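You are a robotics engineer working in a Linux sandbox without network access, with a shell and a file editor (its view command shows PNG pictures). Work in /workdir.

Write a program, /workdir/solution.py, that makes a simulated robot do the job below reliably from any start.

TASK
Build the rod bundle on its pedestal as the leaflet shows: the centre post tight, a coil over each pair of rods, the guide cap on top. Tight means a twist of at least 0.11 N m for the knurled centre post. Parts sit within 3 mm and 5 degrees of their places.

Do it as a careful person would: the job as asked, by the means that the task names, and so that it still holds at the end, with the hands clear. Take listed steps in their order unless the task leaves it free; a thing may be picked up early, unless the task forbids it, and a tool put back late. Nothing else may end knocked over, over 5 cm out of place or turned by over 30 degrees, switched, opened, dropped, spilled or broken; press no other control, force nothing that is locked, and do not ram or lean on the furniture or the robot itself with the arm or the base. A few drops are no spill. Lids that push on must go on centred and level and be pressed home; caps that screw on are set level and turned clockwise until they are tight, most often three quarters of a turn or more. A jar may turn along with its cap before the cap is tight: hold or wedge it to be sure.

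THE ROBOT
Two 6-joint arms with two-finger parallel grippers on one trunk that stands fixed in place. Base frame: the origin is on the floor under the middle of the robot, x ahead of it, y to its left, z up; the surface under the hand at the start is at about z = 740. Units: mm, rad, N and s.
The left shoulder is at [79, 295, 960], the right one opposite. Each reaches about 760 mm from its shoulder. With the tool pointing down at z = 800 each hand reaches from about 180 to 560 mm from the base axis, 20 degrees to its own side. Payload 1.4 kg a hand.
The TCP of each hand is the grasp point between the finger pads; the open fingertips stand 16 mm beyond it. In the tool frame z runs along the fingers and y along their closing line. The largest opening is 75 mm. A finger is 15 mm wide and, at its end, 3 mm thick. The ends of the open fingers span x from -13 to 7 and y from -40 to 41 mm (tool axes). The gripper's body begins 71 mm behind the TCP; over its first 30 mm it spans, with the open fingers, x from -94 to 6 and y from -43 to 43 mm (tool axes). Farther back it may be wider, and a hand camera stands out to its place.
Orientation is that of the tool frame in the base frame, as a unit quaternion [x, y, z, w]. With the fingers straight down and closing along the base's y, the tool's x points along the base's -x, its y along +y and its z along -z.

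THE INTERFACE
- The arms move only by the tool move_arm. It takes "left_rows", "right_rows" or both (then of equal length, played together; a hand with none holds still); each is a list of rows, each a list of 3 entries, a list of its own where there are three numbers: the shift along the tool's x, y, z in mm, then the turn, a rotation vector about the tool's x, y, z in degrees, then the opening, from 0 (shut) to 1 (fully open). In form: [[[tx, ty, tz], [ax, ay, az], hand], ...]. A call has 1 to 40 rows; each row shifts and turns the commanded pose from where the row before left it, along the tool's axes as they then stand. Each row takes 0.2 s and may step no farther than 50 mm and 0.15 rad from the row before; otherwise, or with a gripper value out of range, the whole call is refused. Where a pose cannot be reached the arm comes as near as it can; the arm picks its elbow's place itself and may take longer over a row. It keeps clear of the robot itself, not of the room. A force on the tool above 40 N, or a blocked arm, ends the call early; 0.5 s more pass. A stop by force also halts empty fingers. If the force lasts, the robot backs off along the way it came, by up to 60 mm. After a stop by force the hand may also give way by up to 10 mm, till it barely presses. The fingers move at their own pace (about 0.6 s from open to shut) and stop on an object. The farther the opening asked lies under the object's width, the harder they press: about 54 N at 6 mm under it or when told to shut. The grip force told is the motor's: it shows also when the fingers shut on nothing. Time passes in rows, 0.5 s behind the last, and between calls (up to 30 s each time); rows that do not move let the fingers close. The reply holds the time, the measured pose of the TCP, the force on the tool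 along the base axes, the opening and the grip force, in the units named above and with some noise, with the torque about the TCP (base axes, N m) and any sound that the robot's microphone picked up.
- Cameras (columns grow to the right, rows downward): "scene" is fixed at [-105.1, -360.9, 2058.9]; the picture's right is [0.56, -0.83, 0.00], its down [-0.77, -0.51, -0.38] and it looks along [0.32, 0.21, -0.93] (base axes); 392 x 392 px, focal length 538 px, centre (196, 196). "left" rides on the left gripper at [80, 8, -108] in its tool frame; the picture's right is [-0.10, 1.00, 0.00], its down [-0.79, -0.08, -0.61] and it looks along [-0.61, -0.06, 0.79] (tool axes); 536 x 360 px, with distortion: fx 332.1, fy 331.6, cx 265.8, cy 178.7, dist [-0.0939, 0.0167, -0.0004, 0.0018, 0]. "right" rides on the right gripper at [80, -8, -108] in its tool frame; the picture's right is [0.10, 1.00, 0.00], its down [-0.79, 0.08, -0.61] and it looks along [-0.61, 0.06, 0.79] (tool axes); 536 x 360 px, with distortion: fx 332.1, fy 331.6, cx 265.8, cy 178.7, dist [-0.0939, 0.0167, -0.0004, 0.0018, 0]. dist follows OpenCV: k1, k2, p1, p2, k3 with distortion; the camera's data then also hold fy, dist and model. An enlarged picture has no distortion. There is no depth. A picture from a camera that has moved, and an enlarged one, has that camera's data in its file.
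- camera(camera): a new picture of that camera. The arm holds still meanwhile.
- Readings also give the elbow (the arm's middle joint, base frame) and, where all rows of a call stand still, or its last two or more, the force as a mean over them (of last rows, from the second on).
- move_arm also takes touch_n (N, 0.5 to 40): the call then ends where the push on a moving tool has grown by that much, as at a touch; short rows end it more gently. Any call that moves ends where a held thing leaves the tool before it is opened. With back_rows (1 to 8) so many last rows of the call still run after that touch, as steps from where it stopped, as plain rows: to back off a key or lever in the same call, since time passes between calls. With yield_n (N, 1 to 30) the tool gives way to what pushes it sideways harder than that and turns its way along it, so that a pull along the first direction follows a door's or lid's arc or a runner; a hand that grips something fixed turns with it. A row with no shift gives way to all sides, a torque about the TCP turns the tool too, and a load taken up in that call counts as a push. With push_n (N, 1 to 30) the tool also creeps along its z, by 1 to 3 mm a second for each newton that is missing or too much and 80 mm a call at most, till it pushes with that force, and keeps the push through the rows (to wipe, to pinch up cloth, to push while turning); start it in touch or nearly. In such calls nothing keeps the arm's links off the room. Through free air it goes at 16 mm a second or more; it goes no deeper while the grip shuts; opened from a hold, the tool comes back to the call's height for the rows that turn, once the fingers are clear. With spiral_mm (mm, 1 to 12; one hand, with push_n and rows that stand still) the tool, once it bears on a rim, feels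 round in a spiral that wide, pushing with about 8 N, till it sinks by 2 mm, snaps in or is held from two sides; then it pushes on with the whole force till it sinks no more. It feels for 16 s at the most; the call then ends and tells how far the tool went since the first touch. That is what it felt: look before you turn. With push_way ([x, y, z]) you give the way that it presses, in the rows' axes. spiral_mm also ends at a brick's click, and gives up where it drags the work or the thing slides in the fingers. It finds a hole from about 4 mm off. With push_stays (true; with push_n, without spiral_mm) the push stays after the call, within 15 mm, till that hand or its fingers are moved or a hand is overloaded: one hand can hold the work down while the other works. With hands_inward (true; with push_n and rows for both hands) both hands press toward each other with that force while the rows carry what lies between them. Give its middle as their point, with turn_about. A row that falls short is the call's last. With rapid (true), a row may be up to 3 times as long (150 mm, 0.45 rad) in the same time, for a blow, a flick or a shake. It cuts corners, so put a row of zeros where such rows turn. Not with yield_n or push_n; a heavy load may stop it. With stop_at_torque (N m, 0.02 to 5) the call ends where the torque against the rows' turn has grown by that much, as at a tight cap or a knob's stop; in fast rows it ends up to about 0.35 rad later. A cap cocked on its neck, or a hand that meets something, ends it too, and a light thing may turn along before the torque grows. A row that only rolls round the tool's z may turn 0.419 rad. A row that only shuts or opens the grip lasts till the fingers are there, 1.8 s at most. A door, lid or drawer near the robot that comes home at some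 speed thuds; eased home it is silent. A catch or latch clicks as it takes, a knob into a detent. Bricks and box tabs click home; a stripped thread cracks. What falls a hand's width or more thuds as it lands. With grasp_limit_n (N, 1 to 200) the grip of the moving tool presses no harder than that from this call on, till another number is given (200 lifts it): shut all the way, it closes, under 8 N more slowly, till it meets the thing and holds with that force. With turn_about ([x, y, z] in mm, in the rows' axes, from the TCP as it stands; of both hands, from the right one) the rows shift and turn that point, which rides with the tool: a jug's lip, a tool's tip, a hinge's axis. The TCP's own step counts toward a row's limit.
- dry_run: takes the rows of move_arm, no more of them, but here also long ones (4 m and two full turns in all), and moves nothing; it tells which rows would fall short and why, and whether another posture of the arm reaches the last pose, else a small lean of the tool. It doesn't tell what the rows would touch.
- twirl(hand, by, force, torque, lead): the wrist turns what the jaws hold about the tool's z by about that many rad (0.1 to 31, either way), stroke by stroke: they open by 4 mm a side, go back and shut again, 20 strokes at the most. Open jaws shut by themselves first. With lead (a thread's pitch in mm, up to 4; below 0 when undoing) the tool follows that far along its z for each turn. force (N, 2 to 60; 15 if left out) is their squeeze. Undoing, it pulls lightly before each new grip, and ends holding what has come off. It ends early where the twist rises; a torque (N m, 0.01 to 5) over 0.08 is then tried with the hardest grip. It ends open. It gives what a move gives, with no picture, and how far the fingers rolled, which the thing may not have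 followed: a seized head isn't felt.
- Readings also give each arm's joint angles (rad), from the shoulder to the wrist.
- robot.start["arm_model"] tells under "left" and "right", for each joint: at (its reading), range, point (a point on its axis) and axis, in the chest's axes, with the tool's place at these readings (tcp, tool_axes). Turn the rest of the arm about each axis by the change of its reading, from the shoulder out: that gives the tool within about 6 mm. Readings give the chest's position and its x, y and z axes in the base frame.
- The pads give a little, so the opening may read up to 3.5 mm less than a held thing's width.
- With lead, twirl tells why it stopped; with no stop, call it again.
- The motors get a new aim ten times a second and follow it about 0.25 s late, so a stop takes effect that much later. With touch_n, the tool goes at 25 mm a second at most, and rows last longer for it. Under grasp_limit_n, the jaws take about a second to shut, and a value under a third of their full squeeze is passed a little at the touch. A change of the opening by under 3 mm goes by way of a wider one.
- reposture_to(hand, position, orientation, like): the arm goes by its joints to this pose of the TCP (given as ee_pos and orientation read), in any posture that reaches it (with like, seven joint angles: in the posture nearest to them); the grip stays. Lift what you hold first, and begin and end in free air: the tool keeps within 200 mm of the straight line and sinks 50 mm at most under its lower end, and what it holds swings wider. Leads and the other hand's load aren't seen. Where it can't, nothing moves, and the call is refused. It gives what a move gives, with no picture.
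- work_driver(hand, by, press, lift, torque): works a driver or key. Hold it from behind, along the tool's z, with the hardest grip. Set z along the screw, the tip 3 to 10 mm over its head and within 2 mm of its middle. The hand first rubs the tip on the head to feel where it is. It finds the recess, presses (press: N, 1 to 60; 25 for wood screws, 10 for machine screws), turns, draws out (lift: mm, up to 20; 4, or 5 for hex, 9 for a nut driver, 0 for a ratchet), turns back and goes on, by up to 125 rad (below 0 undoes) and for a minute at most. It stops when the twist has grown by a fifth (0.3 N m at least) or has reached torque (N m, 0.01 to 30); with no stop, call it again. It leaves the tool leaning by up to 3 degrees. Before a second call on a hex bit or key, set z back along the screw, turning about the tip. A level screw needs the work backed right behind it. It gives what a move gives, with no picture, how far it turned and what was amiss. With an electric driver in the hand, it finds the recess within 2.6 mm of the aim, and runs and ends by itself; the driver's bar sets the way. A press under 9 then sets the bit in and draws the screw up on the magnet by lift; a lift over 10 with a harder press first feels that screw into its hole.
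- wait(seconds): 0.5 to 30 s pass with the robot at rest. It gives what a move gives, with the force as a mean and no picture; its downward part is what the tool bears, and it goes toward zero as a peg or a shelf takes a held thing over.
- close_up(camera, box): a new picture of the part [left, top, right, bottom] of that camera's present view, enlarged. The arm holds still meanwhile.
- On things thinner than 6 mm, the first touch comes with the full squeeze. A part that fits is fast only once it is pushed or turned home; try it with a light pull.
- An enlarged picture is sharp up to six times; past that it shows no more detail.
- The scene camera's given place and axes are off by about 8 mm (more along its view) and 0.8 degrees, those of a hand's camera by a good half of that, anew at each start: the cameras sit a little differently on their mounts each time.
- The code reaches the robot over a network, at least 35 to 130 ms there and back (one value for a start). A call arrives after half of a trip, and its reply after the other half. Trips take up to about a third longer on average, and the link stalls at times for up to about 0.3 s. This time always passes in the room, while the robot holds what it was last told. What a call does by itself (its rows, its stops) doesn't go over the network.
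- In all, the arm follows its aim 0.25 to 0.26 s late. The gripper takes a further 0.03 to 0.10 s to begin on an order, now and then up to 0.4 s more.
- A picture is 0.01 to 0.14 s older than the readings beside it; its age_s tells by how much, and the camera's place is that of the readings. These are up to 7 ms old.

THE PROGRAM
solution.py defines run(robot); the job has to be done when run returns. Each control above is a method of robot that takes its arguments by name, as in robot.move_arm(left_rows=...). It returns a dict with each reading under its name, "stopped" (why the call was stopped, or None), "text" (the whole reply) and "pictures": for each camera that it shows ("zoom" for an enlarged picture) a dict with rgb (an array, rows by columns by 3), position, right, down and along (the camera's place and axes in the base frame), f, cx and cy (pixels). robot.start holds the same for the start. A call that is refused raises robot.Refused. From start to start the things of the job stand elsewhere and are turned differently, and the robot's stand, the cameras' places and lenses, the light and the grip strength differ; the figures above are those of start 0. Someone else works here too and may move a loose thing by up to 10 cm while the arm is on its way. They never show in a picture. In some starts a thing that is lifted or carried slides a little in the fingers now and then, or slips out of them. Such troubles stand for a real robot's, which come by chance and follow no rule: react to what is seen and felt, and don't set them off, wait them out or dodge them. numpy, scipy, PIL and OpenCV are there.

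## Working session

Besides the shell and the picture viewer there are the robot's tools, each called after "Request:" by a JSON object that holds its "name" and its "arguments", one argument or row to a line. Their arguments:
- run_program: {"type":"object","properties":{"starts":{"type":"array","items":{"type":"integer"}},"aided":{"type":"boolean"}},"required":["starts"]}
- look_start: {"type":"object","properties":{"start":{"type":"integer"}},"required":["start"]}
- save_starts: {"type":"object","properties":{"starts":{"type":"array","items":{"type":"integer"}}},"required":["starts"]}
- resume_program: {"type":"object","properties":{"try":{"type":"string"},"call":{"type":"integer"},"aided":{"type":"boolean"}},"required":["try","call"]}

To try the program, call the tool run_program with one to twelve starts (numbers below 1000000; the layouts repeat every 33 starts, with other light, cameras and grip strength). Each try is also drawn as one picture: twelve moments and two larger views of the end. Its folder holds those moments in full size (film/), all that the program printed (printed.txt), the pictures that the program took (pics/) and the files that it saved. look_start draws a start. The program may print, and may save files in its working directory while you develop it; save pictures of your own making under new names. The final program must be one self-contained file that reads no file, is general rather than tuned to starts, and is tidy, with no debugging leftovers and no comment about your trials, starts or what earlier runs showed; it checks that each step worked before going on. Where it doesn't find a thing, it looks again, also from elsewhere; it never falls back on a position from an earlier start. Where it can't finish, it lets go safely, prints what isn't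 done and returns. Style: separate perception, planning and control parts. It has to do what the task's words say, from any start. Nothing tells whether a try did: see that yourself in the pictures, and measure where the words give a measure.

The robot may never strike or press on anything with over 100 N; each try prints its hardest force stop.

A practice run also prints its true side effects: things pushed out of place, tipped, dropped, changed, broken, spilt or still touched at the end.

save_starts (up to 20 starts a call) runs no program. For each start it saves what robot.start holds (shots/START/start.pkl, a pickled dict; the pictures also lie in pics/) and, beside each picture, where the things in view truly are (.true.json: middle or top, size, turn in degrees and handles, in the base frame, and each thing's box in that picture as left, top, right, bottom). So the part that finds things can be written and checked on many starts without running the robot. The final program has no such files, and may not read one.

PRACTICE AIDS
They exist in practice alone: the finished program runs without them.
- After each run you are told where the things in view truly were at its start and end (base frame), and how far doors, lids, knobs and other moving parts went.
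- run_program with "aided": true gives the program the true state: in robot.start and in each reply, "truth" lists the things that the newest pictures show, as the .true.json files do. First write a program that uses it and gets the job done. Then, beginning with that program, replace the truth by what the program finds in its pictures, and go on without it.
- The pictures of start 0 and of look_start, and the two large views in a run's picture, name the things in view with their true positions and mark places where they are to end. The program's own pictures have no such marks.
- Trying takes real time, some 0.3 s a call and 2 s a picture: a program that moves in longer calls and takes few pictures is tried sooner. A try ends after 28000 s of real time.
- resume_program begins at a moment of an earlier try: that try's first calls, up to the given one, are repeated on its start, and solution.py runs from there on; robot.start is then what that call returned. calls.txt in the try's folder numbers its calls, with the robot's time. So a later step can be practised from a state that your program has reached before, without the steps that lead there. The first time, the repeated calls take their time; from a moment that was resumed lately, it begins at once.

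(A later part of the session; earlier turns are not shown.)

```bash
cd /workdir && sed -n 1,400p src/f_planning.py
```

```text
# =====================================================================================
# Planning
# =====================================================================================
class Setback(Exception):
    """A step didn't go as planned; it may be tried again."""


class Scene:
    """What is known to be in the way."""

    SHELF = np.array([0.0, 0.0, 826.0]), np.array([165.0, 440.0, 36.0])  # the plate that the arms stand on
    MOUNT = (60.0, 300.0), 68.0, 1010.0  # the left arm's foot on it: place, radius, top
    FAR = 40.0  # greater gaps than this aren't told apart
    CELLS = np.stack(grid(np.arange(190, 720, 20.0), np.arange(-590, 591, 20.0), [TABLE_Z + 4]), -1)

    def __init__(self):
        self.things = []
        self.bounds = np.array([(-np.inf, -np.inf), (np.inf, np.inf)])
        self.spots = np.zeros((0, 4))
        self.berth = 0.0  # how much more room than usual is left around the robot's body
        self.gone = []  # things that weren't there at a closer look
        self.chances = np.ones(len(self.CELLS))  # how likely a missing part is to lie at each cell of the table

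    def loose(self, shape):
        return [thing for thing in self.things if thing.shape is shape and not thing.fitted]

    def fitted(self, shape):
        return [thing for thing in self.things if thing.shape is shape and thing.fitted]

    @property
    def bases(self):
        """The things whose poses are so well known that a camera's pose may be taken from them."""
        return [thing for thing in self.fitted(PEDESTAL) + self.fitted(COLLAR) if thing.score]

    def all_but(self, thing):
        return [other for other in self.things if other is not thing]

    def missing(self, shape):
        return shape.count - sum(thing.shape is shape for thing in self.things)

    def rods_in(self, rack):
        return [rod for rod in self.loose(ROD) if rack.shape is RACK and rack.distance(apply(rod.pose, 8 * UP)) < 0]

    def holder(self, part):
        """The rack for a rod that stands in it, else the part itself."""
        return next((rack for rack in self.loose(RACK) if part in self.rods_in(rack)), part)

    def places_taken(self, rack):
        feet = [apply(inverse(rack.pose), rod.pose[:3, 3]) for rod in self.rods_in(rack)]
        return RACK.PLACES[np.array([np.argmin(distance(RACK.PLACES, foot)) for foot in feet], int)]

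    def move_rack(self, rack, seen):
        """Takes over a new fit of the rack; the rods in it go along."""
        for rod, moved in zip(self.rods_in(rack), racked_rods(seen, self.places_taken(rack))):
            rod.pose, rod.cov, rod.inspected = moved.pose, moved.cov, True
        rack.pose, rack.cov = seen.pose, seen.cov

    def lose(self, thing):
        """It is no longer known where a thing lies, but it is likely to be near where it was."""
        self.things = self.all_but(thing)
        self.chances = 1 + 100 * np.exp(-(distance(self.CELLS[:, :2], thing.middle[:2]) / 110) ** 2)

    def forget(self, thing):
        """A close look has shown that a thing isn't there."""
        self.gone.append(thing)
        self.lose(thing)

    def distrust(self, thing):
        """A thing wasn't seen as expected.  It is to be inspected anew; the second time, it is forgotten."""
        for other in [thing, *self.rods_in(self.holder(thing))]:
            other.inspected = False
        if self.letdowns(thing):
            self.lose(thing)
        self.gone.append(replace(thing))

    def letdowns(self, thing):
        """How often a closer look has found no such thing at this place."""
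        return sum(old.shape is thing.shape and distance(old.middle, thing.middle) < 20 for old in self.gone)

    def is_covered(self, part):
        """Whether a part lies so far under the pedestal's plate that it can't be lifted."""
        P = apply(inverse(self.fitted(PEDESTAL)[0].pose), part.shape.spheres(part.pose)[:, :3])
        return P[:, 2].max() < 0 and np.hypot(P[:, 0], P[:, 1]).min() < PEDESTAL.RADIUS - 8

    def floors(self, shape=None, point=None):
        """Heights of what a thing may lie on: the table or a board, and the tops of what stands near a point."""
        floors = [TABLE_Z + 4]
        for thing in self.things if shape else ():
            if distance(point[:2], thing.pose[:2, 3]) < thing.shape.size / 2 and thing.shape is not shape:
                if thing.shape in (PEDESTAL, RACK, COLLAR):
                    floors.append(thing.pose[2, 3])
                elif thing.shape is ROD and shape is CAP:
                    floors.append(thing.top[2])
        return sorted({2.0 * round(floor / 2) for floor in floors})

    def on_table(self, P):
        """Whether points lie on that part of the table which the arms can reach."""
        inside = np.all((P[..., :2] > self.bounds[0] + (5, 50)) & (P[..., :2] < self.bounds[1] - 20), -1)
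        return inside & (distance(abs(P[..., :2]), self.MOUNT[0]) < 720)

    def body_distance(self, P):
        """Distance to the room that the robot keeps free around itself."""
        (x, y), radius, top = self.MOUNT
        feet = joined_distance(np.hypot(P[:, 0] - x, abs(P[:, 1]) - y) - radius, P[:, 2] - top)
        return np.minimum(box_distance(P, *self.SHELF) - 8, feet) - self.berth

    def gap_to_things(self, spheres, ignore=()):
        """The least gap to anything but the table, for each set of spheres (..., n, 4).  Its sides count as walls."""
        centres, radii = spheres.reshape(-1, 4)[:, :3], spheres[..., 3].ravel()
        low, high = np.array(centres.T - radii, order="C"), np.array(centres.T + radii, order="C")
        gaps = np.minimum(np.minimum(self.bounds[1, 1] - high[1], low[1] - self.bounds[0, 1]), self.FAR)
        solids = [(apply(thing.pose, thing.shape.corners), thing.distance)
                  for thing in self.things if thing not in ignore]
        for corners, gap in solids + [(box_corners(self.SHELF[0], self.SHELF[1] + (8, 8, 150)), self.body_distance)]:
            near = np.flatnonzero(low[2] < corners[:, 2].max() + self.FAR)
            for axis in (1, 0):
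                near = near[(low[axis, near] < corners[:, axis].max() + self.FAR)
                            & (high[axis, near] > corners[:, axis].min() - self.FAR)]
            if len(near):
                gaps[near] = np.minimum(gaps[near], gap(centres[near]) - radii[near])
        return gaps.reshape(spheres.shape[:-1]).min(-1)

    def gaps_at(self, P, ignore=()):
        """The same for each of some points."""
        return self.gap_to_things(np.concatenate([P, 0 * P[..., :1]], -1)[..., None, :], ignore)

    def sight_gaps(self, eyes, P, ignore=()):
        """How near the line of sight from each eye to each point passes by things."""
        P = np.array(P)[:, None]
        return self.gaps_at(P + unit(eyes[:, None, None] - P) * np.arange(20, 130, 6)[:, None], ignore).min(-1)

    def singled_out(self, view, part):
        """The view, with the fitted things that could be taken for a part counted as hidden."""
        alike = [other for other in self.fitted(part.shape) if other is not part]
        return view.without([piece for other in alike for piece in other.pieces()], 1) if alike else view

    def unhidden(self, view, target=None):
        """The view, with the things that may stand in front of a target, or of the table, counted as hidden."""
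        reach, height = (distance(view.eye, target.middle), target.middle[2]) if target else (np.inf, TABLE_Z)
        return view.without([piece for thing in self.things if thing is not target
                             for piece in thing.pieces()
                             if distance(view.eye, piece).min() < reach and piece[:, 2].max() > height + 1
                             and apply(inverse(view.camera), piece)[:, 2].min() > 20])


def gap_to_table(spheres):
    """The big spheres also keep over the flat things that lie on the table."""
    radii = spheres[..., 3]
    return (spheres[..., 2] - TABLE_Z - radii - np.where(radii > 10, 15, 0)).min(-1)


def carried(T, spheres):
    """Spheres (n, 4) at each of the poses T."""
    centres = apply(T, spheres[:, :3])
    return np.concatenate([centres, np.broadcast_to(spheres[:, 3:], centres.shape[:-1] + (1,))], -1)


def hand_spheres(arm, q, opening, load=None):
    """Spheres for the hand, the forearm and a load (a thing in the tool's frame) at joint angles q."""
    spheres = arm.gripper.spheres(opening)
    if load is not None:
        spheres = np.vstack([spheres, load.shape.spheres(load.pose)])
    return np.concatenate([carried(arm.kinematics.tool(q), spheres), arm_spheres(arm.kinematics, q)], -2)


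def hand_clearance(scene, arm, q, opening=0.0):
    """The room that a hand has on its way.  It keeps well over the table, where things may have been moved."""
    spheres = hand_spheres(arm, q, max(opening, arm.opening, arm.width), arm.held)
    return np.minimum(scene.gap_to_things(spheres), 0.3 * gap_to_table(spheres))


def height_to_clear(scene, arm, opening):
    """How far a hand has to rise to be free of things, also while its fingers go to another opening."""
    heights = np.arange(0, 131, 10.0)
    q = arm.kinematics.joints(rise(heights) @ arm.tool)
    gaps = np.min([scene.gap_to_things(hand_spheres(arm, q, wide, arm.held))
                   for wide in np.linspace(arm.width, opening, 5)], axis=0)
    in_reach = np.cumprod((arm.kinematics.margin(q) > 0.03) | (heights == 0))
    return heights[np.argmax(np.where(in_reach, np.minimum(gaps, 3), -np.inf))]


def joint_line(kinematics, a, b, step, angle=0.13):
    """Joint angles from a to b, so dense that the tool shifts by at most step and turns by at most angle."""
    tools = kinematics.ideal_tool(np.linspace(a, b, 9))
    moves = untwist(inverse(tools[:-1]) @ tools[1:])
    need = 8 * max(distance(moves[:, :3], 0).max() / step, distance(moves[:, 3:], 0).max() / angle)
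    return np.linspace(a, b, int(need) + 2)[1:]


def elbow_line(a, b):
    """Joint angles from a to b, the denser the straighter the elbow: if that is quick there, the hand strays far."""
    return np.linspace(a, b, int(abs(1 / a[2] - 1 / b[2]) / 0.1) + 2)[1:]


def tool_line(kinematics, a, b, step):
    """Joint angles that take the tool straight from pose a to pose b."""
    move = untwist(inverse(a) @ b)
    count = int(max(np.linalg.norm(move[:3]) / step, np.linalg.norm(move[3:]) / 0.1)) + 1
    return kinematics.joints(a @ twist(np.outer(np.arange(1, count + 1) / count, move)))


def plan_route(scene, arm, goal, wanted=18.0):
    """Corners of a free route in joint space.  At each end it may go up, or first sideways and then up."""
    kinematics = arm.kinematics

    def gaps(q):
        return hand_clearance(scene, arm, q)

    def exits(q, floor):
        """Ways out of one end, as (length, joint angles along the way)."""
        tool, found = kinematics.tool(q), []
        for aside in np.vstack([np.zeros(3), circle(65, (0, 0, 0), 8)]):
            moved = shift(aside) @ tool
            path = np.vstack([q, tool_line(kinematics, tool, moved, 9),
                              tool_line(kinematics, moved, rise(199.0) @ moved, 12.5)])
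            good = np.cumprod((kinematics.margin(path) > min(0.03, kinematics.margin(q))) & (gaps(path) > floor)).sum()
            for up in (0, 2, 4, 6, 9, 12, 16):
                if len(path) - 16 + up <= good:
                    found.append((1.5 * np.linalg.norm(aside) + 12.5 * up, path[:len(path) - 16 + up]))
        return found or [(0.0, q[None])]

    ends = [min(wanted, gap) for gap in gaps(np.array([arm.joints, goal]))]

    def shortfall(a, b, step):
        path = joint_line(kinematics, a, b, step, step / 120)
        places = kinematics.tool(path)[:, :3, 3]
        need = np.min([gap - 1.5 + 0.15 * distance(places, kinematics.tool(q)[:3, 3])
                       for gap, q in zip(ends, (arm.joints, goal))], axis=0)
        return (np.minimum(need, wanted) - gaps(path)).max()

    if shortfall(arm.joints, goal, 10) <= 0:
        return [goal[None]]
    outs, ins = exits(arm.joints, ends[0] - 2.5), exits(goal, ends[1] - 2.5)
    pairs = sorted(((a + b, out, into) for a, out in outs for b, into in ins), key=lambda pair: pair[0])
    best = (np.inf, None)
    for via in ([], [arm.raised((arm.joints[0] + goal[0]) / 2)]):
        for _, out, into in pairs[:40] + pairs[40::max(1, len(pairs) // 80)]:
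            corners = [out[-1], *via, into[-1]]
            if max(shortfall(a, b, 35) for a, b in zip(corners, corners[1:])) < best[0]:
                lack = max(shortfall(a, b, 10) for a, b in zip(corners, corners[1:]))
                best = min(best, (lack, [out, *[q[None] for q in via], into[-1:], into[::-1]]), key=lambda b: b[0])
                if lack <= 0:
                    return best[1]
    if best[0] > wanted - 6:
        raise Setback("no free route")
    return best[1]


def paced(scene, arm, path):
    """A path with shorter steps where it comes near things, as the arm strays from it at speed."""
    gaps = scene.gap_to_things(hand_spheres(arm, np.array(path), max(arm.opening, arm.width), arm.held))
    steps = np.interp([gaps[i:i + 3].min() for i in range(len(path) - 1)], (10, 28), (16, 50))
    return np.vstack([joint_line(arm.kinematics, a, b, step, step / 300) for a, b, step in zip(path, path[1:], steps)])


def viewpoints(scene, arm, point, ranges, gap=25.0):
    """Joint angles from which the hand's camera sees a point past the fingers, and the ways it then looks."""
    kinematics = arm.kinematics
    heading = np.arctan2(*(point - kinematics.base)[1::-1])
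    yaw, pitch, across, up, reach = grid(np.arange(-75, 76, 25), np.arange(-30, 41, 14), (-0.25, 0, 0.25),
                                         (-0.12, -0.3), ranges)
    hands = hand_down(heading + yaw * DEG, pitch * DEG)
    seen = apply(arm.mount, unit(np.c_[across, up, 1 + 0 * up]) * reach[:, None])
    tools = pose(hands[:, :3, :3], point - np.einsum("nij,nj->ni", hands[:, :3, :3], seen))
    q = kinematics.joints(tools)
    good = np.flatnonzero(kinematics.margin(q) > 0.12)
    eyes = (tools[good] @ arm.mount)[:, :3, 3]
    sight = np.linspace(eyes, point, 16, axis=1)[:, :-3]
    open_view = scene.gaps_at(sight, [thing for thing in scene.things if thing.shape is not LEAFLET]).min(1) > 5
    good, eyes = good[open_view], eyes[open_view]
    free = np.concatenate([hand_clearance(scene, arm, part, Gripper.FULL) > gap for part in np.array_split(q[good], 8)])
    return q[good[free]], unit(point - eyes[free])


def spread_out(q, count):
    """So many of these joint angles, as unlike as can be, in the order of the wrist's roll."""
    if not len(q):
        return q
    scaled = q / (q.std(0) + 0.1)
    chosen = [int(np.argmax(distance(scaled, scaled.mean(0))))]
    while len(chosen) < min(count, len(q)):
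        chosen.append(int(np.argmax(distance(scaled[:, None], scaled[chosen]).min(1))))
    return q[sorted(chosen, key=lambda i: q[i, 5])]


LIFT = 45.0    # the hand comes down on a part from this height, and lifts it as far
HOVER = 22.0   # the gap under a part when it is lined up with its seat
RELEASE = 6.0  # how much wider than a part the fingers open to let it go
STROKE_STEP = 7  # degrees between the poses of a stroke
RELAY = 3.0    # the cost of setting a part down on its way
RUN_UP = 7.0   # how far before a part the fingers come down to push it
DRAW = 90.0    # how far a rod is drawn out from under something


@dataclass(eq=False)
class Seat:
    """Where a part is to go: a place in the frame of a base, or of the world where there is no base."""

    shape: Shape
    base: Thing
    place: np.ndarray
    entry: float = 0.0   # how far above the place the part first meets what it goes into or onto
    drops: tuple = (0,)  # how far it may be left to slide home by itself
    rods: tuple = ()     # the rods that it slides over
    part: Thing = None

    @property
    def pose(self):
        return self.place if self.base is None else self.base.pose @ self.place

    @property
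    def mouth(self):
        """Where the middle of the part's underside is when it first meets the seat."""
        return apply(self.pose, self.shape.foot + UP * self.entry)

    def height(self, part):
        """How far the underside of a part is above where it is to be."""
        return (apply(part.pose, self.shape.foot) - apply(self.pose, self.shape.foot))[2]

    def depth(self, part):
        """How far a part has gone in."""
        return self.entry - self.height(part)

    def stops(self, part, height):
        """Whether a part has stayed plainly above a height."""
        return self.height(part) > height + min(0.4 * (self.entry - height), 9)

    @property
    def inside(self):
        """The depth at which a part has found the seat.  On the table, it only has to come down."""
        return 5.0 if self.entry else -3.0

    @property
    def offset(self):
        """How far the part lies aside, along the seat's axes."""
        return apply(inverse(self.pose), self.part.pose[:3, 3]) * (1, 1, 0)

    @property
    def skew(self):
        """How far the part is turned about the upright."""
        return untwist(inverse(self.pose) @ self.part.pose)[5]

    @property
    def measured(self):
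        """Whether the part has been seen in the seat, and sharply enough to tell how it sits."""
        return self.part.score > 0 and (self.shape is not COIL or self.part.cov[5, 5] < (0.75 * DEG) ** 2)

    def doubt(self):
        """Forgets how the part was seen to sit."""
        self.part.pose = self.pose if self.shape.limits else self.part.pose
        self.part.cov, self.part.score = spread(self.pose, *self.shape.play, self.pose), 0.0

    def clear_height(self, drop):
        """How far above its place at the seat the hand goes when it has let go."""
        return max(self.entry + HOVER + 3, drop + LIFT)


def plan_seats(scene, arms, shape):
    """The seats for the parts of one kind, in the order in which they are best filled."""
    pedestal, socket = scene.fitted(PEDESTAL)[0], rise(PEDESTAL.SOCKET_HEIGHT + COLLAR.DISC)
    if shape is COLLAR:
        return [Seat(COLLAR, pedestal, socket, COLLAR.FOOT)]
    collar, rods = scene.fitted(COLLAR)[0], scene.fitted(ROD)
    if shape is POST:
        return [Seat(POST, collar, rise(COLLAR.HUB + POST.THREAD), COLLAR.STUD - COLLAR.HUB - POST.THREAD)]
    if shape is ROD:
        stock = np.mean([rod.middle for rod in scene.loose(ROD) or [collar]], axis=0)
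        shoulder = min((arm.kinematics.base for arm in arms), key=lambda base: distance(base, stock))
        seats = [Seat(ROD, collar, shift(hole - UP * COLLAR.DEPTH), COLLAR.DEPTH, (0, 8)) for hole in HOLES]
        return sorted(seats, key=lambda seat: -distance(seat.pose[:3, 3], shoulder))
    # The collar has some play in its socket, so the loose parts go by the middle of that play.
    square = inverse(collar.pose) @ pedestal.pose @ socket
    tips, top = ROD.LENGTH - COLLAR.DEPTH, COLLAR.HUB + POST.LENGTH
    if shape is CAP:
        return [Seat(CAP, collar, square @ rise(top + CAP.DISC), tips - top, rods=rods)]
    seats = [Seat(COIL, collar, square @ Q @ shift((PAIR_RADIUS, 0, COIL.HALF)), tips, range(0, 73, 8))
             for Q in QUARTERS]
    for seat in seats:
        seat.rods = sorted(rods, key=lambda rod: distance(rod.middle, seat.pose[:3, 3]))[:2]
    return sorted(seats, key=lambda seat: seat.pose[:3, 3] @ (-1, 0.3, 0))


@dataclass
class Grasp:
    cost: float
    arm: "Arm"
    frame: np.ndarray  # of the tool, in the part's frame
    width: float
    opening: float


def working_costs(scene, arm, tools, heights, opening, part=None):
    """What it costs to work at each tool pose and straight above it; infinite without reach or room."""
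    _, first, same = np.unique(np.rint(tools[:, :3] * (300, 300, 300, 3)).reshape(-1, 12) + 0.0, axis=0,
                               return_index=True, return_inverse=True)
    tools, costs = tools[first], np.full(len(first), np.inf)
    q = arm.kinematics.joints(rise(heights)[:, None] @ tools)
    margin = arm.kinematics.margin(q).min(0)
```

```bash
cd /workdir && sed -n 400,725p src/f_planning.py
```

```text
    margin = arm.kinematics.margin(q).min(0)
    good = np.flatnonzero((margin > 0.07) & (tools[:, 2, 2] < 0.1))
    spheres = hand_spheres(arm, q[:, good], opening)
    room, tight = scene.gap_to_things(spheres, [part]).min(0), gap_to_table(spheres).min(0)
    if part is not None:
        tight = np.minimum(tight, (part.distance(spheres[..., :3]) - spheres[..., 3]).min((0, 2)))
    lean = angle_between(tools[good, :3, 2], -UP)
    cost = (0.22 / margin[good]) ** 2 + 10 / np.maximum(room, 0.1) + 2 / np.maximum(tight, 0.1) + (lean / 0.8) ** 2
    costs[good] = np.where((room > 1.2) & (tight > 0.8), cost + arm.reluctance(q[-1, good]), np.inf)
    return costs[same.ravel()]


def sight_costs(scene, arm, tools, point, part=None):
    """What it costs that the camera, at each tool pose, sees a point badly or not at all."""
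    cameras = tools @ arm.mount
    seen = apply(inverse(cameras), [point])[:, 0]
    gaps = scene.sight_gaps(cameras[:, :3, 3], [point], [part])[:, 0]
    upward = -seen[:, 1] / seen[:, 2]
    return np.interp(upward, (0.25, 0.43, 0.47, 0.51, 0.55), (0, 0.8, 2, 5, 20)) + 0.4 * np.clip(6 - gaps, 0, 8)


def seating_costs(scene, arm, seat, frames, width):
    """Costs for each way to hold a part, each like turn of its seat, and each drop."""
    tools = (seat.pose @ seat.shape.alike @ frames[:, None]).reshape(-1, 4, 4)
    costs = np.stack([working_costs(scene, arm, tools, np.array([drop, seat.clear_height(drop)]), width + RELEASE)
                      + (drop / 30) ** 2 for drop in seat.drops], -1)
    good = np.isfinite(costs).any(1)
    lever = distance(apply(tools[good], [-np.array(Kinematics.TCP)])[:, 0, :2], seat.mouth[:2])
    costs[good] += (sight_costs(scene, arm, rise(seat.entry) @ tools[good], seat.mouth) + (lever / 60) ** 2)[:, None]
    return costs.reshape(len(frames), len(seat.shape.alike), -1)


def all_grasps(arms, shape):
    return [Grasp(grip.cost, arm, frame, grip.width, Gripper.FULL)
            for arm in arms for grip in shape.grips for frame in grip.frames()]


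def batches(grasps):
    """Grasps in groups of the same arm and width, each with its frames."""
    for arm, width in {(grasp.arm, grasp.width): None for grasp in grasps}:
        batch = [grasp for grasp in grasps if grasp.arm is arm and grasp.width == width]
        yield arm, width, batch, np.array([grasp.frame for grasp in batch])


def that_take(scene, grasps, part):
    """Those of the grasps that can take a part as it lies, with the cost of that added."""
    found = []
    for arm, width, batch, frames in batches([] if scene.is_covered(part) else grasps):
        openings = np.minimum(width + np.array([24, 16, 10]), Gripper.FULL)
        costs = np.array([working_costs(scene, arm, part.pose @ frames, np.array([0, 20, LIFT]), opening, part)
                          + 12 / (opening - width) for opening in openings])
        found += [replace(grasp, cost=grasp.cost + cost.min(), opening=openings[np.argmin(cost)])
                  for grasp, cost in zip(batch, costs.T) if np.isfinite(cost.min())]
    return found


def that_seat(scene, grasps, seat):
    """Those of the grasps that can bring a part to a seat, with the cost of that added."""
    found = []
    for arm, width, batch, frames in batches(grasps):
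        costs = seating_costs(scene, arm, seat, frames, width).min((1, 2))
        found += [replace(grasp, cost=grasp.cost + cost) for grasp, cost in zip(batch, costs) if np.isfinite(cost)]
    return found


def cheapest(grasps):
    return min(grasps, key=lambda grasp: grasp.cost, default=Grasp(np.inf, None, None, 0, 0))


def plan_hover(grasp, part):
    """Joint angles from which the hand comes down on a part: over all of it, if that is within reach."""
    goal, kinematics = part.pose @ grasp.frame, grasp.arm.kinematics
    over = apply(part.pose, part.shape.corners)[:, 2].max() + 18 - apply(goal, PAD)[2]
    q = kinematics.joints(rise(np.linspace(max(over, LIFT), LIFT, 4)) @ goal)
    return q[np.argmax(kinematics.margin(q) > 0.05)]


def plan_seating(scene, arm, seat):
    """The held part, described in that like turn which suits the seat best; the drop; and their cost."""
    costs = seating_costs(scene, arm, seat, inverse(arm.held.pose)[None], arm.width)[0]
    best, drop = np.unravel_index(np.argmin(costs), costs.shape)
    alike = seat.shape.alike[best]
    both = np.kron(np.eye(2), alike[:3, :3])
    held = replace(arm.held, pose=arm.held.pose @ inverse(alike), cov=both @ arm.held.cov @ both.T)
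    return held, seat.drops[drop], costs.min()


def free_spots(scene, shape, near):
    """Bare places on the table with room for a part, the nearest to a point first."""
    spots = scene.spots[scene.spots[:, 3] > shape.size / 2 + 12, :3]
    spots = spots[scene.gap_to_things(np.c_[spots, 0 * spots[:, 0] + shape.size / 2][:, None]) > 20]
    chosen = []
    for spot in spots[np.argsort(distance(spots, near))]:
        if len(chosen) < 14 and all(distance(spot, other) > 55 for other in chosen):
            chosen.append(spot)
    return chosen


def resting_seats(scene, shape, near):
    """Where a part may be set down upright, to be taken anew."""
    if shape is ROD:
        return [Seat(ROD, rack, shift(place - UP * RACK.DEPTH), RACK.DEPTH) for rack in scene.loose(RACK)
                for place in RACK.PLACES
                if all(distance(rod.pose[:3, 3], apply(rack.pose, place)) > 25 for rod in scene.loose(ROD))]
    return [Seat(shape, None, shift(spot - shape.foot) @ turned) for spot in free_spots(scene, shape, near)
            for turned in resting(range(0, 180, 30) if shape is COIL else (0,))]


def plan_laying_down(scene, arm, onward=()):
    """A pose of the tool at which the held part, however it sits in the fingers, just touches a bare spot.

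    If it can be, the part then lies so that one of the onward grasps can take it."""
    shape = arm.held.shape
    yaw, pitch = grid(range(-150, 181, 30), range(-40, 81, 5))
    hands = hand_down(yaw * DEG, pitch * DEG)
    parts = apply(hands, np.vstack(arm.held.pieces()))
    heights = parts.mean(1)[:, 2] - parts[..., 2].min(1)
    spots = free_spots(scene, shape, (arm.tool[:3, 3] + (280, 0, TABLE_Z)) / 2)[:8]
    if not spots:
        raise Setback("there is no bare spot on the table")
    tools = np.vstack([shift(spot - np.c_[parts.mean(1)[:, :2], parts[..., 2].min(1)]) @ hands for spot in spots])
    costs = np.tile(heights - heights.min(), len(spots))
    low = costs < 25
    costs[low] += working_costs(scene, arm, tools[low], np.array([0, LIFT]), arm.width + RELEASE)
    costs[~low] = np.inf
    best = [i for i in np.argsort(costs)[:40] if costs[i] < costs.min() + 8]
    if not best:
        raise Setback(f"the {shape.name} can't be laid down")
    after = [min(cheapest(that_take(scene, onward, Thing(shape, tools[i] @ arm.held.pose))).cost, 60) for i in best]
    return tools[best[np.argmin(costs[best] + after)]]


def plan_delivery(scene, grasps, onward, seat):
    """The best of the grasps for a seat, and the seat to go to with it: that one or a resting place.

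    Onward are all the grasps that could bring a part to the seat."""
    best = cheapest(that_seat(scene, grasps, seat)), seat
    least = cheapest(onward).cost
    if best[0].cost > cheapest(grasps).cost + least + RELAY + 5:
        onward = [grasp for grasp in onward if grasp.cost < least + 4]
        rests = [(cheapest(that_take(scene, onward, Thing(seat.shape, rest.pose))).cost + RELAY, rest)
                 for rest in resting_seats(scene, seat.shape, seat.pose[:3, 3] * (0.8, 0.5, 1))]
        for cost, rest in sorted(rests, key=lambda entry: entry[0]):
            if cost + cheapest(grasps).cost + 2 < best[0].cost:
                first = cheapest(that_seat(scene, grasps, rest))
                if first.cost + cost < best[0].cost:
                    best = replace(first, cost=first.cost + cost), rest
    return best


def plan_fetch(scene, arms, parts, seat):
    """Which of the parts to take for a seat, and how.  The last resort is a grasp to move a part to a better spot."""
    grasps = all_grasps(arms, seat.shape)
    onward = that_seat(scene, grasps, seat)
    least = cheapest(onward).cost
    options = [(cheapest(that_take(scene, onward, part)), part) for part in parts]
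    for part in parts:
        if min(grasp.cost for grasp, _ in options) > least + RELAY + 8:
            possible = that_take(scene, grasps, part)
            options.append((plan_delivery(scene, possible, onward, seat)[0], part))
            options.append((replace(cheapest(possible), cost=cheapest(possible).cost + 100), part))
    return min(options, key=lambda option: option[0].cost)


@dataclass
class Push:
    cost: float = np.inf
    arm: "Arm" = None
    touch: np.ndarray = None  # the pose of the tool where the fingers meet the part
    way: np.ndarray = None
    length: float = 0.0
    opening: float = 0.0      # open fingers pass the part instead, then shut on it and draw it back

    def pose(self, along):
        return shift(along * self.way) @ self.touch


def plan_push(scene, arms, part, point, way, length):
    """The best way for shut fingers to push a part so far, along a level line through a point of it."""
    yaw, pitch, lean = grid(np.arange(0, 360, 20), np.arange(-45, 76, 15), np.arange(-45, 46, 15))
    hands = shift(point) @ hand_down(yaw * DEG, pitch * DEG) @ turn("x", lean * DEG) @ shift(-TIP)
    pushes = [Push()]
    for arm in arms:
        tools = shift(-way * (part.shape.size + 20)) @ hands[arm.kinematics.margin(arm.kinematics.joints(hands)) > 0]
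        fingers = arm.gripper.spheres(0.0)
        fingers = fingers[fingers[:, 2] > -15]
        for _ in range(12 if len(tools) else 0):
            centres = apply(tools, fingers[:, :3])
            gaps = part.distance(centres) - fingers[:, 3]
            tools = shift(np.outer(gaps.min(1), way)) @ tools
        if len(tools):
            contacts = centres[np.arange(len(tools)), gaps.argmin(1)]
            costs = (np.linalg.norm(np.cross(contacts - point, way), axis=1) / 2.5) ** 2 + 10 * abs(gaps.min(1))
            costs += working_costs(scene, arm, shift(-RUN_UP * way) @ tools, np.array([0, 20, LIFT]), 0.0, part)
            costs += sight_costs(scene, arm, rise(20.0) @ shift(-RUN_UP * way) @ tools, part.middle, part)
            for along in np.linspace(0, length, 2 + int(length / 20))[1:]:
                good = np.flatnonzero(costs < 60)
                q = arm.kinematics.joints(shift(along * way) @ tools[good])
                free = scene.gap_to_things(hand_spheres(arm, q, 0.0), [part]) > 1
                costs[good] += np.where(free & (arm.kinematics.margin(q) > 0.05), 0, 60)
            if costs.min() < 60:
                pushes.append(Push(costs.min(), arm, tools[np.argmin(costs)], way, length))
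    return min(pushes, key=lambda push: push.cost)


def plan_correction(scene, arms, seat, extra):
    """The push that a coil or the cap needs to sit well, if any.  A coil can't be pushed outward."""
    (farthest, most), part, offset = seat.shape.limits, seat.part, seat.offset
    if seat.shape is COIL:
        if abs(seat.skew) > most:
            end = apply(part.pose, (COIL.OUTER, -np.sign(seat.skew) * PAIR_HALF, 11 - COIL.HALF))
            return plan_push(scene, arms, part, end, -seat.pose[:3, 0], 22 * abs(seat.skew) + extra)
        point, back = apply(part.pose, (3, 0, 11 - COIL.HALF)), -np.maximum(offset, (0, -np.inf, 0))
    else:
        point, back = apply(part.pose, -UP * CAP.DISC / 2), -offset
    if np.linalg.norm(offset) > farthest and np.linalg.norm(back) > 1:
        return plan_push(scene, arms, part, point, seat.pose[:3, :3] @ unit(back), np.linalg.norm(back) + extra)
    return None


def plan_pulls(scene, arm, rod):
    """Ways for the fingers to slide along the table over an end of a lying rod, and to draw it out."""
    opening, length = 2 * ROD.RADIUS + 10, 20.0
    yaw, pitch, overlap = grid((-15, 0, 15, 165, 180, 195), np.arange(-50, 51, 10), (3, 6, 12, 25))
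    fingers = arm.gripper.spheres(opening)
    for end in (rod.pose[:3, 3], apply(rod.pose, UP * (ROD.TAPER + 2))):
        way = unit((rod.middle - end) * (1, 1, 0))
        hands = hand_down(np.arctan2(way[1], way[0]) + yaw * DEG, pitch * DEG)
        tools = shift(end + np.outer(overlap, way)) @ hands @ shift(-TIP)
        tools = rise(1.5 - gap_to_table(carried(tools, fingers[fingers[:, 2] > 0]))) @ tools
        costs = 20 / overlap + np.mean([working_costs(scene, arm, shift(-back * way) @ tools, heights, opening, rod)
                                        for back, heights in ((0, np.zeros(1)), (12, np.zeros(1)),
                                                              (length + RUN_UP, np.array([0, 20, LIFT])),
                                                              (DRAW, np.array([0, LIFT])))], axis=0)
        if np.isfinite(costs.min()):
            yield Push(costs.min(), arm, shift(-length * way) @ tools[np.argmin(costs)], way, length, opening)


def plan_freeing(scene, arms, part):
    """A push or a pull that takes a part away from what hems it in or hangs over it.

    A long part may first be pushed along itself."""
    spheres, options = part.shape.spheres(part.pose) + (0, 0, 3, 0), []
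    overhead = np.maximum(spheres, (-np.inf, -np.inf, TABLE_Z + PEDESTAL.HEIGHT - PEDESTAL.PLATE / 2, 0))
    for way in circle(1, (0, 0, 0), 12):
        moves = shift(np.outer(np.arange(0, 61, 4), way))
        gaps = np.transpose([scene.gap_to_things(carried(moves, level), [part]) for level in (spheres, overhead)])
        reach = min(distance(part.middle + 60 * way, arm.kinematics.base) for arm in arms)
        if all(gaps.min(0) > np.minimum(gaps[0], 0) - 2.5):
            options.append((np.mean(3 * (gaps[0] - gaps.min(0)) - gaps[-1]) + max(reach - 480, 0) / 5, way, 60.0))
    options, pushes = sorted(options, key=lambda option: option[0])[:6], [Push()]
    if part.shape is ROD and part.middle[2] < TABLE_Z + 8:
        pushes += [replace(pull, cost=pull.cost - 40) for arm in arms for pull in plan_pulls(scene, arm, part)]
    if part.shape in (ROD, POST) and part.middle[2] < TABLE_Z + 14:
        options += [(60 - length, sign * unit(part.pose[:3, 2] * (1, 1, 0)), length)
                    for sign in (1, -1) for length in (14.0, 20.0, 30.0, 45.0)]
    for cost, way, length in options:
        push = plan_push(scene, arms, part, np.r_[part.middle[:2], max(part.middle[2], TABLE_Z + 6)], way, length)
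        pushes.append(replace(push, cost=push.cost + cost))
    return min(pushes, key=lambda push: push.cost)


def side_view(scene, arm, thing, point, unlike, slant=0.7, ranges=(190, 240, 320)):
    """Joint angles for an open look at a point of a thing, from other sides than the given ways of looking."""
    q, ways = viewpoints(scene, arm, point, ranges)
    if not len(q):
        raise Setback("no place to look from")
    eyes = (arm.kinematics.tool(q) @ arm.mount)[:, :3, 3]
    axis = np.linspace(2 * thing.middle - thing.top, thing.top, 5)
    hidden = scene.sight_gaps(eyes, axis, [thing, *scene.rods_in(thing)]) < 2
    costs = (sum(8 * np.maximum(0.7 - angle_between(ways, way), 0) for way in unlike) + distance(eyes, point) / 80
             + 6 * hidden.mean(1) + 4 * abs(angle_between(ways, -UP) - slant) + 0.5 * distance(q, arm.joints)
             + arm.reluctance(q))
    return q[np.argmin(costs)]


def plan_search(scene, arms):
    """The arm and the joint angles that show most of where a missing part may lie, and how well they show each cell."""
    cells = scene.CELLS
    chances = scene.chances * scene.on_table(cells) * (scene.gaps_at(cells) > 0)
    likeliest = cells[np.argmax(np.exp(-(distance(cells[:, None], cells) / 100) ** 2) @ chances)]
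    options = []
    for arm in arms:
        for point in (likeliest, 0.7 * likeliest + 0.3 * cells.mean(0)):
            for joints in spread_out(viewpoints(scene, arm, point, (280, 360))[0], 25):
                view = scene.unhidden(arm.reseat(arm.first_view, joints))
                clear = (view.shows(cells) * np.interp(distance(cells, view.eye), (330, 600), (1, 0))
                         * np.interp(angle_between(view.eye - cells, UP), (0.6, 1.2), (1, 0)))
                gain = clear @ chances * np.exp(-0.08 * (distance(joints, arm.joints) + arm.reluctance(joints)))
                options.append((gain, arm, joints, np.maximum(clear, 0.4 * (distance(cells, likeliest) < 100))))
    if not options:
        raise Setback("no place to look from")
    return max(options, key=lambda option: option[0])[1:]


def plan_look(scene, arms, parts, point, unlike):
    """The arm and the joint angles that show most of some fitted parts and of what they stand on."""
    options = [(np.inf, None, None)]
    for rank, arm in enumerate(arms):
        view, (q, _) = arm.reseat(arm.first_view, arm.joints), viewpoints(scene, arm, point, (190, 240, 300))
        for joints in spread_out(q, 40):
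            view.camera = arm.kinematics.tool(joints) @ arm.mount
            counts = np.array([len(visible_edges(scene.singled_out(view, thing).among(scene.all_but(thing)),
                                                 thing.shape, thing.pose)) for thing in parts + scene.bases])
            gain = np.sqrt(counts[:len(parts)].clip(0, 80)).mean() + min(counts[len(parts):].sum(), 150) / 35
            cost = (rank + 0.4 * distance(joints, arm.joints) + distance(view.eye, point) / 100 + arm.reluctance(joints)
                    + sum(6 * max(0.5 - angle_between(point - view.eye, way), 0) for way in unlike))
            options.append((cost - gain, arm, joints))
    _, arm, joints = min(options, key=lambda option: option[0])
    if arm is None:
        raise Setback("no place to look from")
    return arm, joints


def plan_stroke(scene, arms, post):
    """The longest clockwise turn that a hand can give the post: the arm, and its tool's poses in order."""
    strokes = []
    for arm in arms:
        for pitch in range(0, 41, 10):
            tools = post.pose @ replace(POST.grips[0], spins=range(360, -360, -STROKE_STEP), pitches=(pitch,)).frames()
            good = working_costs(scene, arm, tools, np.array([0, LIFT]), POST.LOOSE, post) < 7
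            ends = np.flatnonzero(np.diff(np.r_[0, good, 0]))
            strokes += [(b - a - pitch / 5, arm, tools[a:b]) for a, b in zip(ends[::2], ends[1::2]) if b - a > 5]
    if not strokes:
        raise Setback("no hand can turn the post")
    return max(strokes, key=lambda stroke: stroke[0])[1:]
```

```bash
cd /workdir && cat src/g_control.py
```

```text
# =====================================================================================
# Control
# =====================================================================================
class Stopped(Setback):
    """The robot ended a move early."""


class Cramped(Stopped):
    """The robot kept a hand off its own body."""


class Arm:
    """One arm with its hand and camera.  Poses are the true ones, as far as the calibration knows them."""

    FRICTION = np.array([0.15, 0.45, 0.2, 0.25, 0.2, 0.15]) * DEG  # how far each motor trails its command
    BACKLASH = np.array([0.15, 0.03, 0.0, 0.02, 0.06, 0.07]) * DEG  # how far each link trails its motor
    STIFFNESS = np.array([80, 80, 80, 10, 10, 10]) * 1000.0         # N mm per rad

    def __init__(self, robot, side):
        self.robot, self.side = robot, side
        self.kinematics = Kinematics(side)
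        self.motors, self.slack, self.lead, self.brace = None, np.zeros(6), np.zeros(6), np.zeros(6)
        self.read(robot.start)
        self.wanted = self.goal = self.joints
        self.shunned = []  # postures in which the present step has had a setback
        self.first_view = View(robot.start["pictures"][side], None)
        self.given_mount = inverse(self.kinematics.ideal_tool(self.motors)) @ camera_pose(robot.start["pictures"][side])
        self.mount = self.given_mount
        self.gripper = Gripper(self.mount[:3, 3])
        self.opening = self.width
        self.palette = self.held = None
        self.gripped = 0.0  # the opening at which the held thing was taken
        self.bearing = 0.0  # the weight that hangs in the hand

    # ---- readings
    def read(self, reply):
        angles = np.delete(reply[self.side + "_joint angles"], 2)
        self.read_motors(pose(self.kinematics.ideal_tool(angles)[:3, :3], reply[self.side + "_ee_pos"]))
        self.width = reply[self.side + "_grip_width"]
        self.moment = np.array(reply[self.side + "_moment"])

    def read_motors(self, reading):
        motors = self.kinematics.ideal_joints(reading)
        if self.motors is not None:
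            self.slack = np.clip(self.slack + self.motors - motors, -self.BACKLASH, self.BACKLASH)
        self.motors = motors

    @property
    def joints(self):
        return self.motors + self.slack

    @property
    def tool(self):
        return self.kinematics.tool(self.joints)

    @property
    def load(self):
        """The held thing in the world's frame."""
        return replace(self.held, pose=self.tool @ self.held.pose)

    @property
    def holds(self):
        """Whether the fingers still have what they took."""
        return self.held is not None and self.width > 0.6 * self.gripped

    def reluctance(self, q):
        """The cost of going back to where things went wrong."""
        return sum(6 * np.exp(-(distance(q, old) / 0.35) ** 2) for old in self.shunned)

    def raised(self, swing, yaw=0.0, pitch=15 * DEG, radius=260.0, height=290.0):
        """Joint angles for the hand high over the table; swing and yaw count toward the other arm."""
        kinematics = self.kinematics
        place = kinematics.base * (1, 1, 0) + (radius, 0, TABLE_Z + height)
        q = kinematics.ideal_joints(shift(place) @ hand_down(kinematics.sign * yaw, pitch))
        return q + np.eye(6)[0] * swing

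    # ---- pictures
    def look(self, point=None, mm=None):
        """A picture of the whole view, or of so many mm around a point, with the hand masked out."""
        focal, size = self.first_view.focal, np.array(self.first_view.hidden.shape[::-1])
        box = np.r_[0, 0, size]
        if point is not None:
            local = apply(inverse(self.tool @ self.mount), point)
            flat = local[:2] / max(local[2], 1)
            centre = flat * (1 - 0.08 * min(flat @ flat, 1)) * focal + self.first_view.centre
            half = np.clip(mm * focal / max(local[2], 1) / size[1], 1 / 6, 1) * size / 2
            centre = np.clip(centre, half, size - half)
            box = np.r_[centre - half, centre + half]
        picture = self.robot.close_up(camera=self.side, box=[int(round(b)) for b in box])["pictures"]["zoom"]
        self.read_motors(camera_pose(picture) @ inverse(self.given_mount))
        return self.reseat(View(picture, None), self.joints)

    def reseat(self, view, joints):
        """A view of this hand's camera, placed by the present calibration."""
        view, tool = copy(view), self.kinematics.tool(joints)
        view.camera, view.hidden = tool @ self.mount, 0 * view.hidden
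        return view.without([apply(tool, piece) for piece in self.gripper.pieces(self.width)])

    # ---- moves
    def anchor(self):
        """Takes up what the arm is off its aim, so that the next move is reckoned from where it is."""
        self.wanted = self.joints

    def send(self, rows, may_stop=False, **options):
        for first in range(0, len(rows), 40):
            try:
                reply = self.robot.move_arm(**{self.side + "_rows": rows[first:first + 40]}, **options)
            except self.robot.Refused as refusal:
                raise Setback(f"a move was refused: {refusal}")
            self.read(reply)
            if reply["stopped"] or "short by" in reply["text"]:
                self.wanted, self.lead = self.joints, np.zeros(6)
                if may_stop:
                    return reply
                if "robot's body" in reply["text"]:
                    raise Cramped("the hand came too near the robot's body")
                raise Stopped(reply["stopped"] or "a pose was out of reach")
        return reply

    def sag(self, q):
        """How far the soft joints give under the weight in the hand."""
        if not self.bearing:
            return np.zeros(6)
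        heights = apply(self.kinematics.ideal_tool(q + 1e-4 * np.eye(7, 6)), [self.held.middle])[:, 0, 2]
        return self.bearing * (heights[:6] - heights[6]) / 1e-4 / self.STIFFNESS

    def rows(self, path, rest=0, pace=1):
        """Rows for a path of joint angles.  Each joint is led by what friction, backlash and load hold it back."""
        commands = [self.wanted + self.lead + self.brace]
        for q in path:
            most = self.FRICTION + self.BACKLASH
            self.lead = np.clip(self.lead + 2 * (q - self.wanted), -most, most)
            self.wanted, self.brace = q, self.sag(q)
            command = q + self.lead + self.brace
            for step in joint_line(self.kinematics, commands[-1], command, 48 * pace, 0.145 * pace):
                commands.extend(elbow_line(commands[-1], step))
        tools = self.kinematics.ideal_tool(np.array(commands + commands[-1:] * rest))
        return [[move[:3].tolist(), (move[3:] / DEG).tolist(), float(np.clip(self.opening / Gripper.FULL, 0, 1))]
                for move in untwist(inverse(tools[:-1]) @ tools[1:])]

    def follow(self, path, rest=0, **options):
        return self.send(self.rows(path, rest, 3 if options.get("rapid") else 1), **options)

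    def travel(self, scene, goal, opening=None):
        """Goes to joint angles by a free route.  The fingers may take another opening once they have room."""
        self.goal = goal
        self.anchor()
        height = height_to_clear(scene, self, self.width if opening is None else opening)
        if height:
            self.straight(rise(height) @ self.tool)
            self.anchor()
        self.opening = self.opening if opening is None else opening
        path = [self.wanted]
        for leg in plan_route(scene, self, goal):
            for q in leg[::-1][::2][::-1]:
                path.extend(joint_line(self.kinematics, path[-1], q, 44 if self.held is None else 36, 0.14))
            path.append(path[-1])
        try:
            self.follow(paced(scene, self, path))
            note("arrived", len(path) - 1, len(paced(scene, self, path)), self.tool[:3, 3] - self.kinematics.tool(goal)[:3, 3])
        except Stopped:
            reached = int(np.argmin(distance(path, self.joints)))
            self.follow(path[max(reached - 4, 0):max(reached, 1)][::-1], may_stop=True)
            raise

    def straight(self, goal, step=10.0, **options):
        """Moves the tool in a straight line from where it was last sent."""
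        return self.follow(tool_line(self.kinematics, self.kinematics.tool(self.wanted), goal, step), **options)

    def settle(self, goal, tolerance=1.0, point=(0, 0, 0), tries=4):
        """Corrects until a point of the tool's frame is so near its place at the goal."""
        for _ in range(tries):
            if distance(apply(self.tool, point), apply(goal, point)) < tolerance:
                return
            self.anchor()
            self.straight(goal, 4.0)

    def peck(self, aim):
        """Brings the held thing down from a little above a pose of the tool, and presses it down lightly."""
        depth, force = self.held.shape.peck
        start, above = self.kinematics.tool(self.wanted), rise(12.0) @ aim
        corners = [start, above, rise(-depth) @ aim]
        if start[2, 3] < above[2, 3] - 3:
            corners.insert(1, rise(above[2, 3] - start[2, 3]) @ start)
        self.bearing = self.held.shape.weight
        rows = self.rows(np.vstack([tool_line(self.kinematics, a, b, 4.1 if b is corners[-1] else 8.1)
                                    for a, b in zip(corners, corners[1:])]))
        self.bearing -= force
        self.send(rows + self.rows([self.wanted]))

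    def relax(self):
        """Stops pressing on, or bearing, what the hand touches."""
        self.bearing = 0.0
        self.follow([self.joints])

    def set_opening(self, opening, **options):
        self.opening = float(opening)
        self.follow([], rest=1, **options)
```

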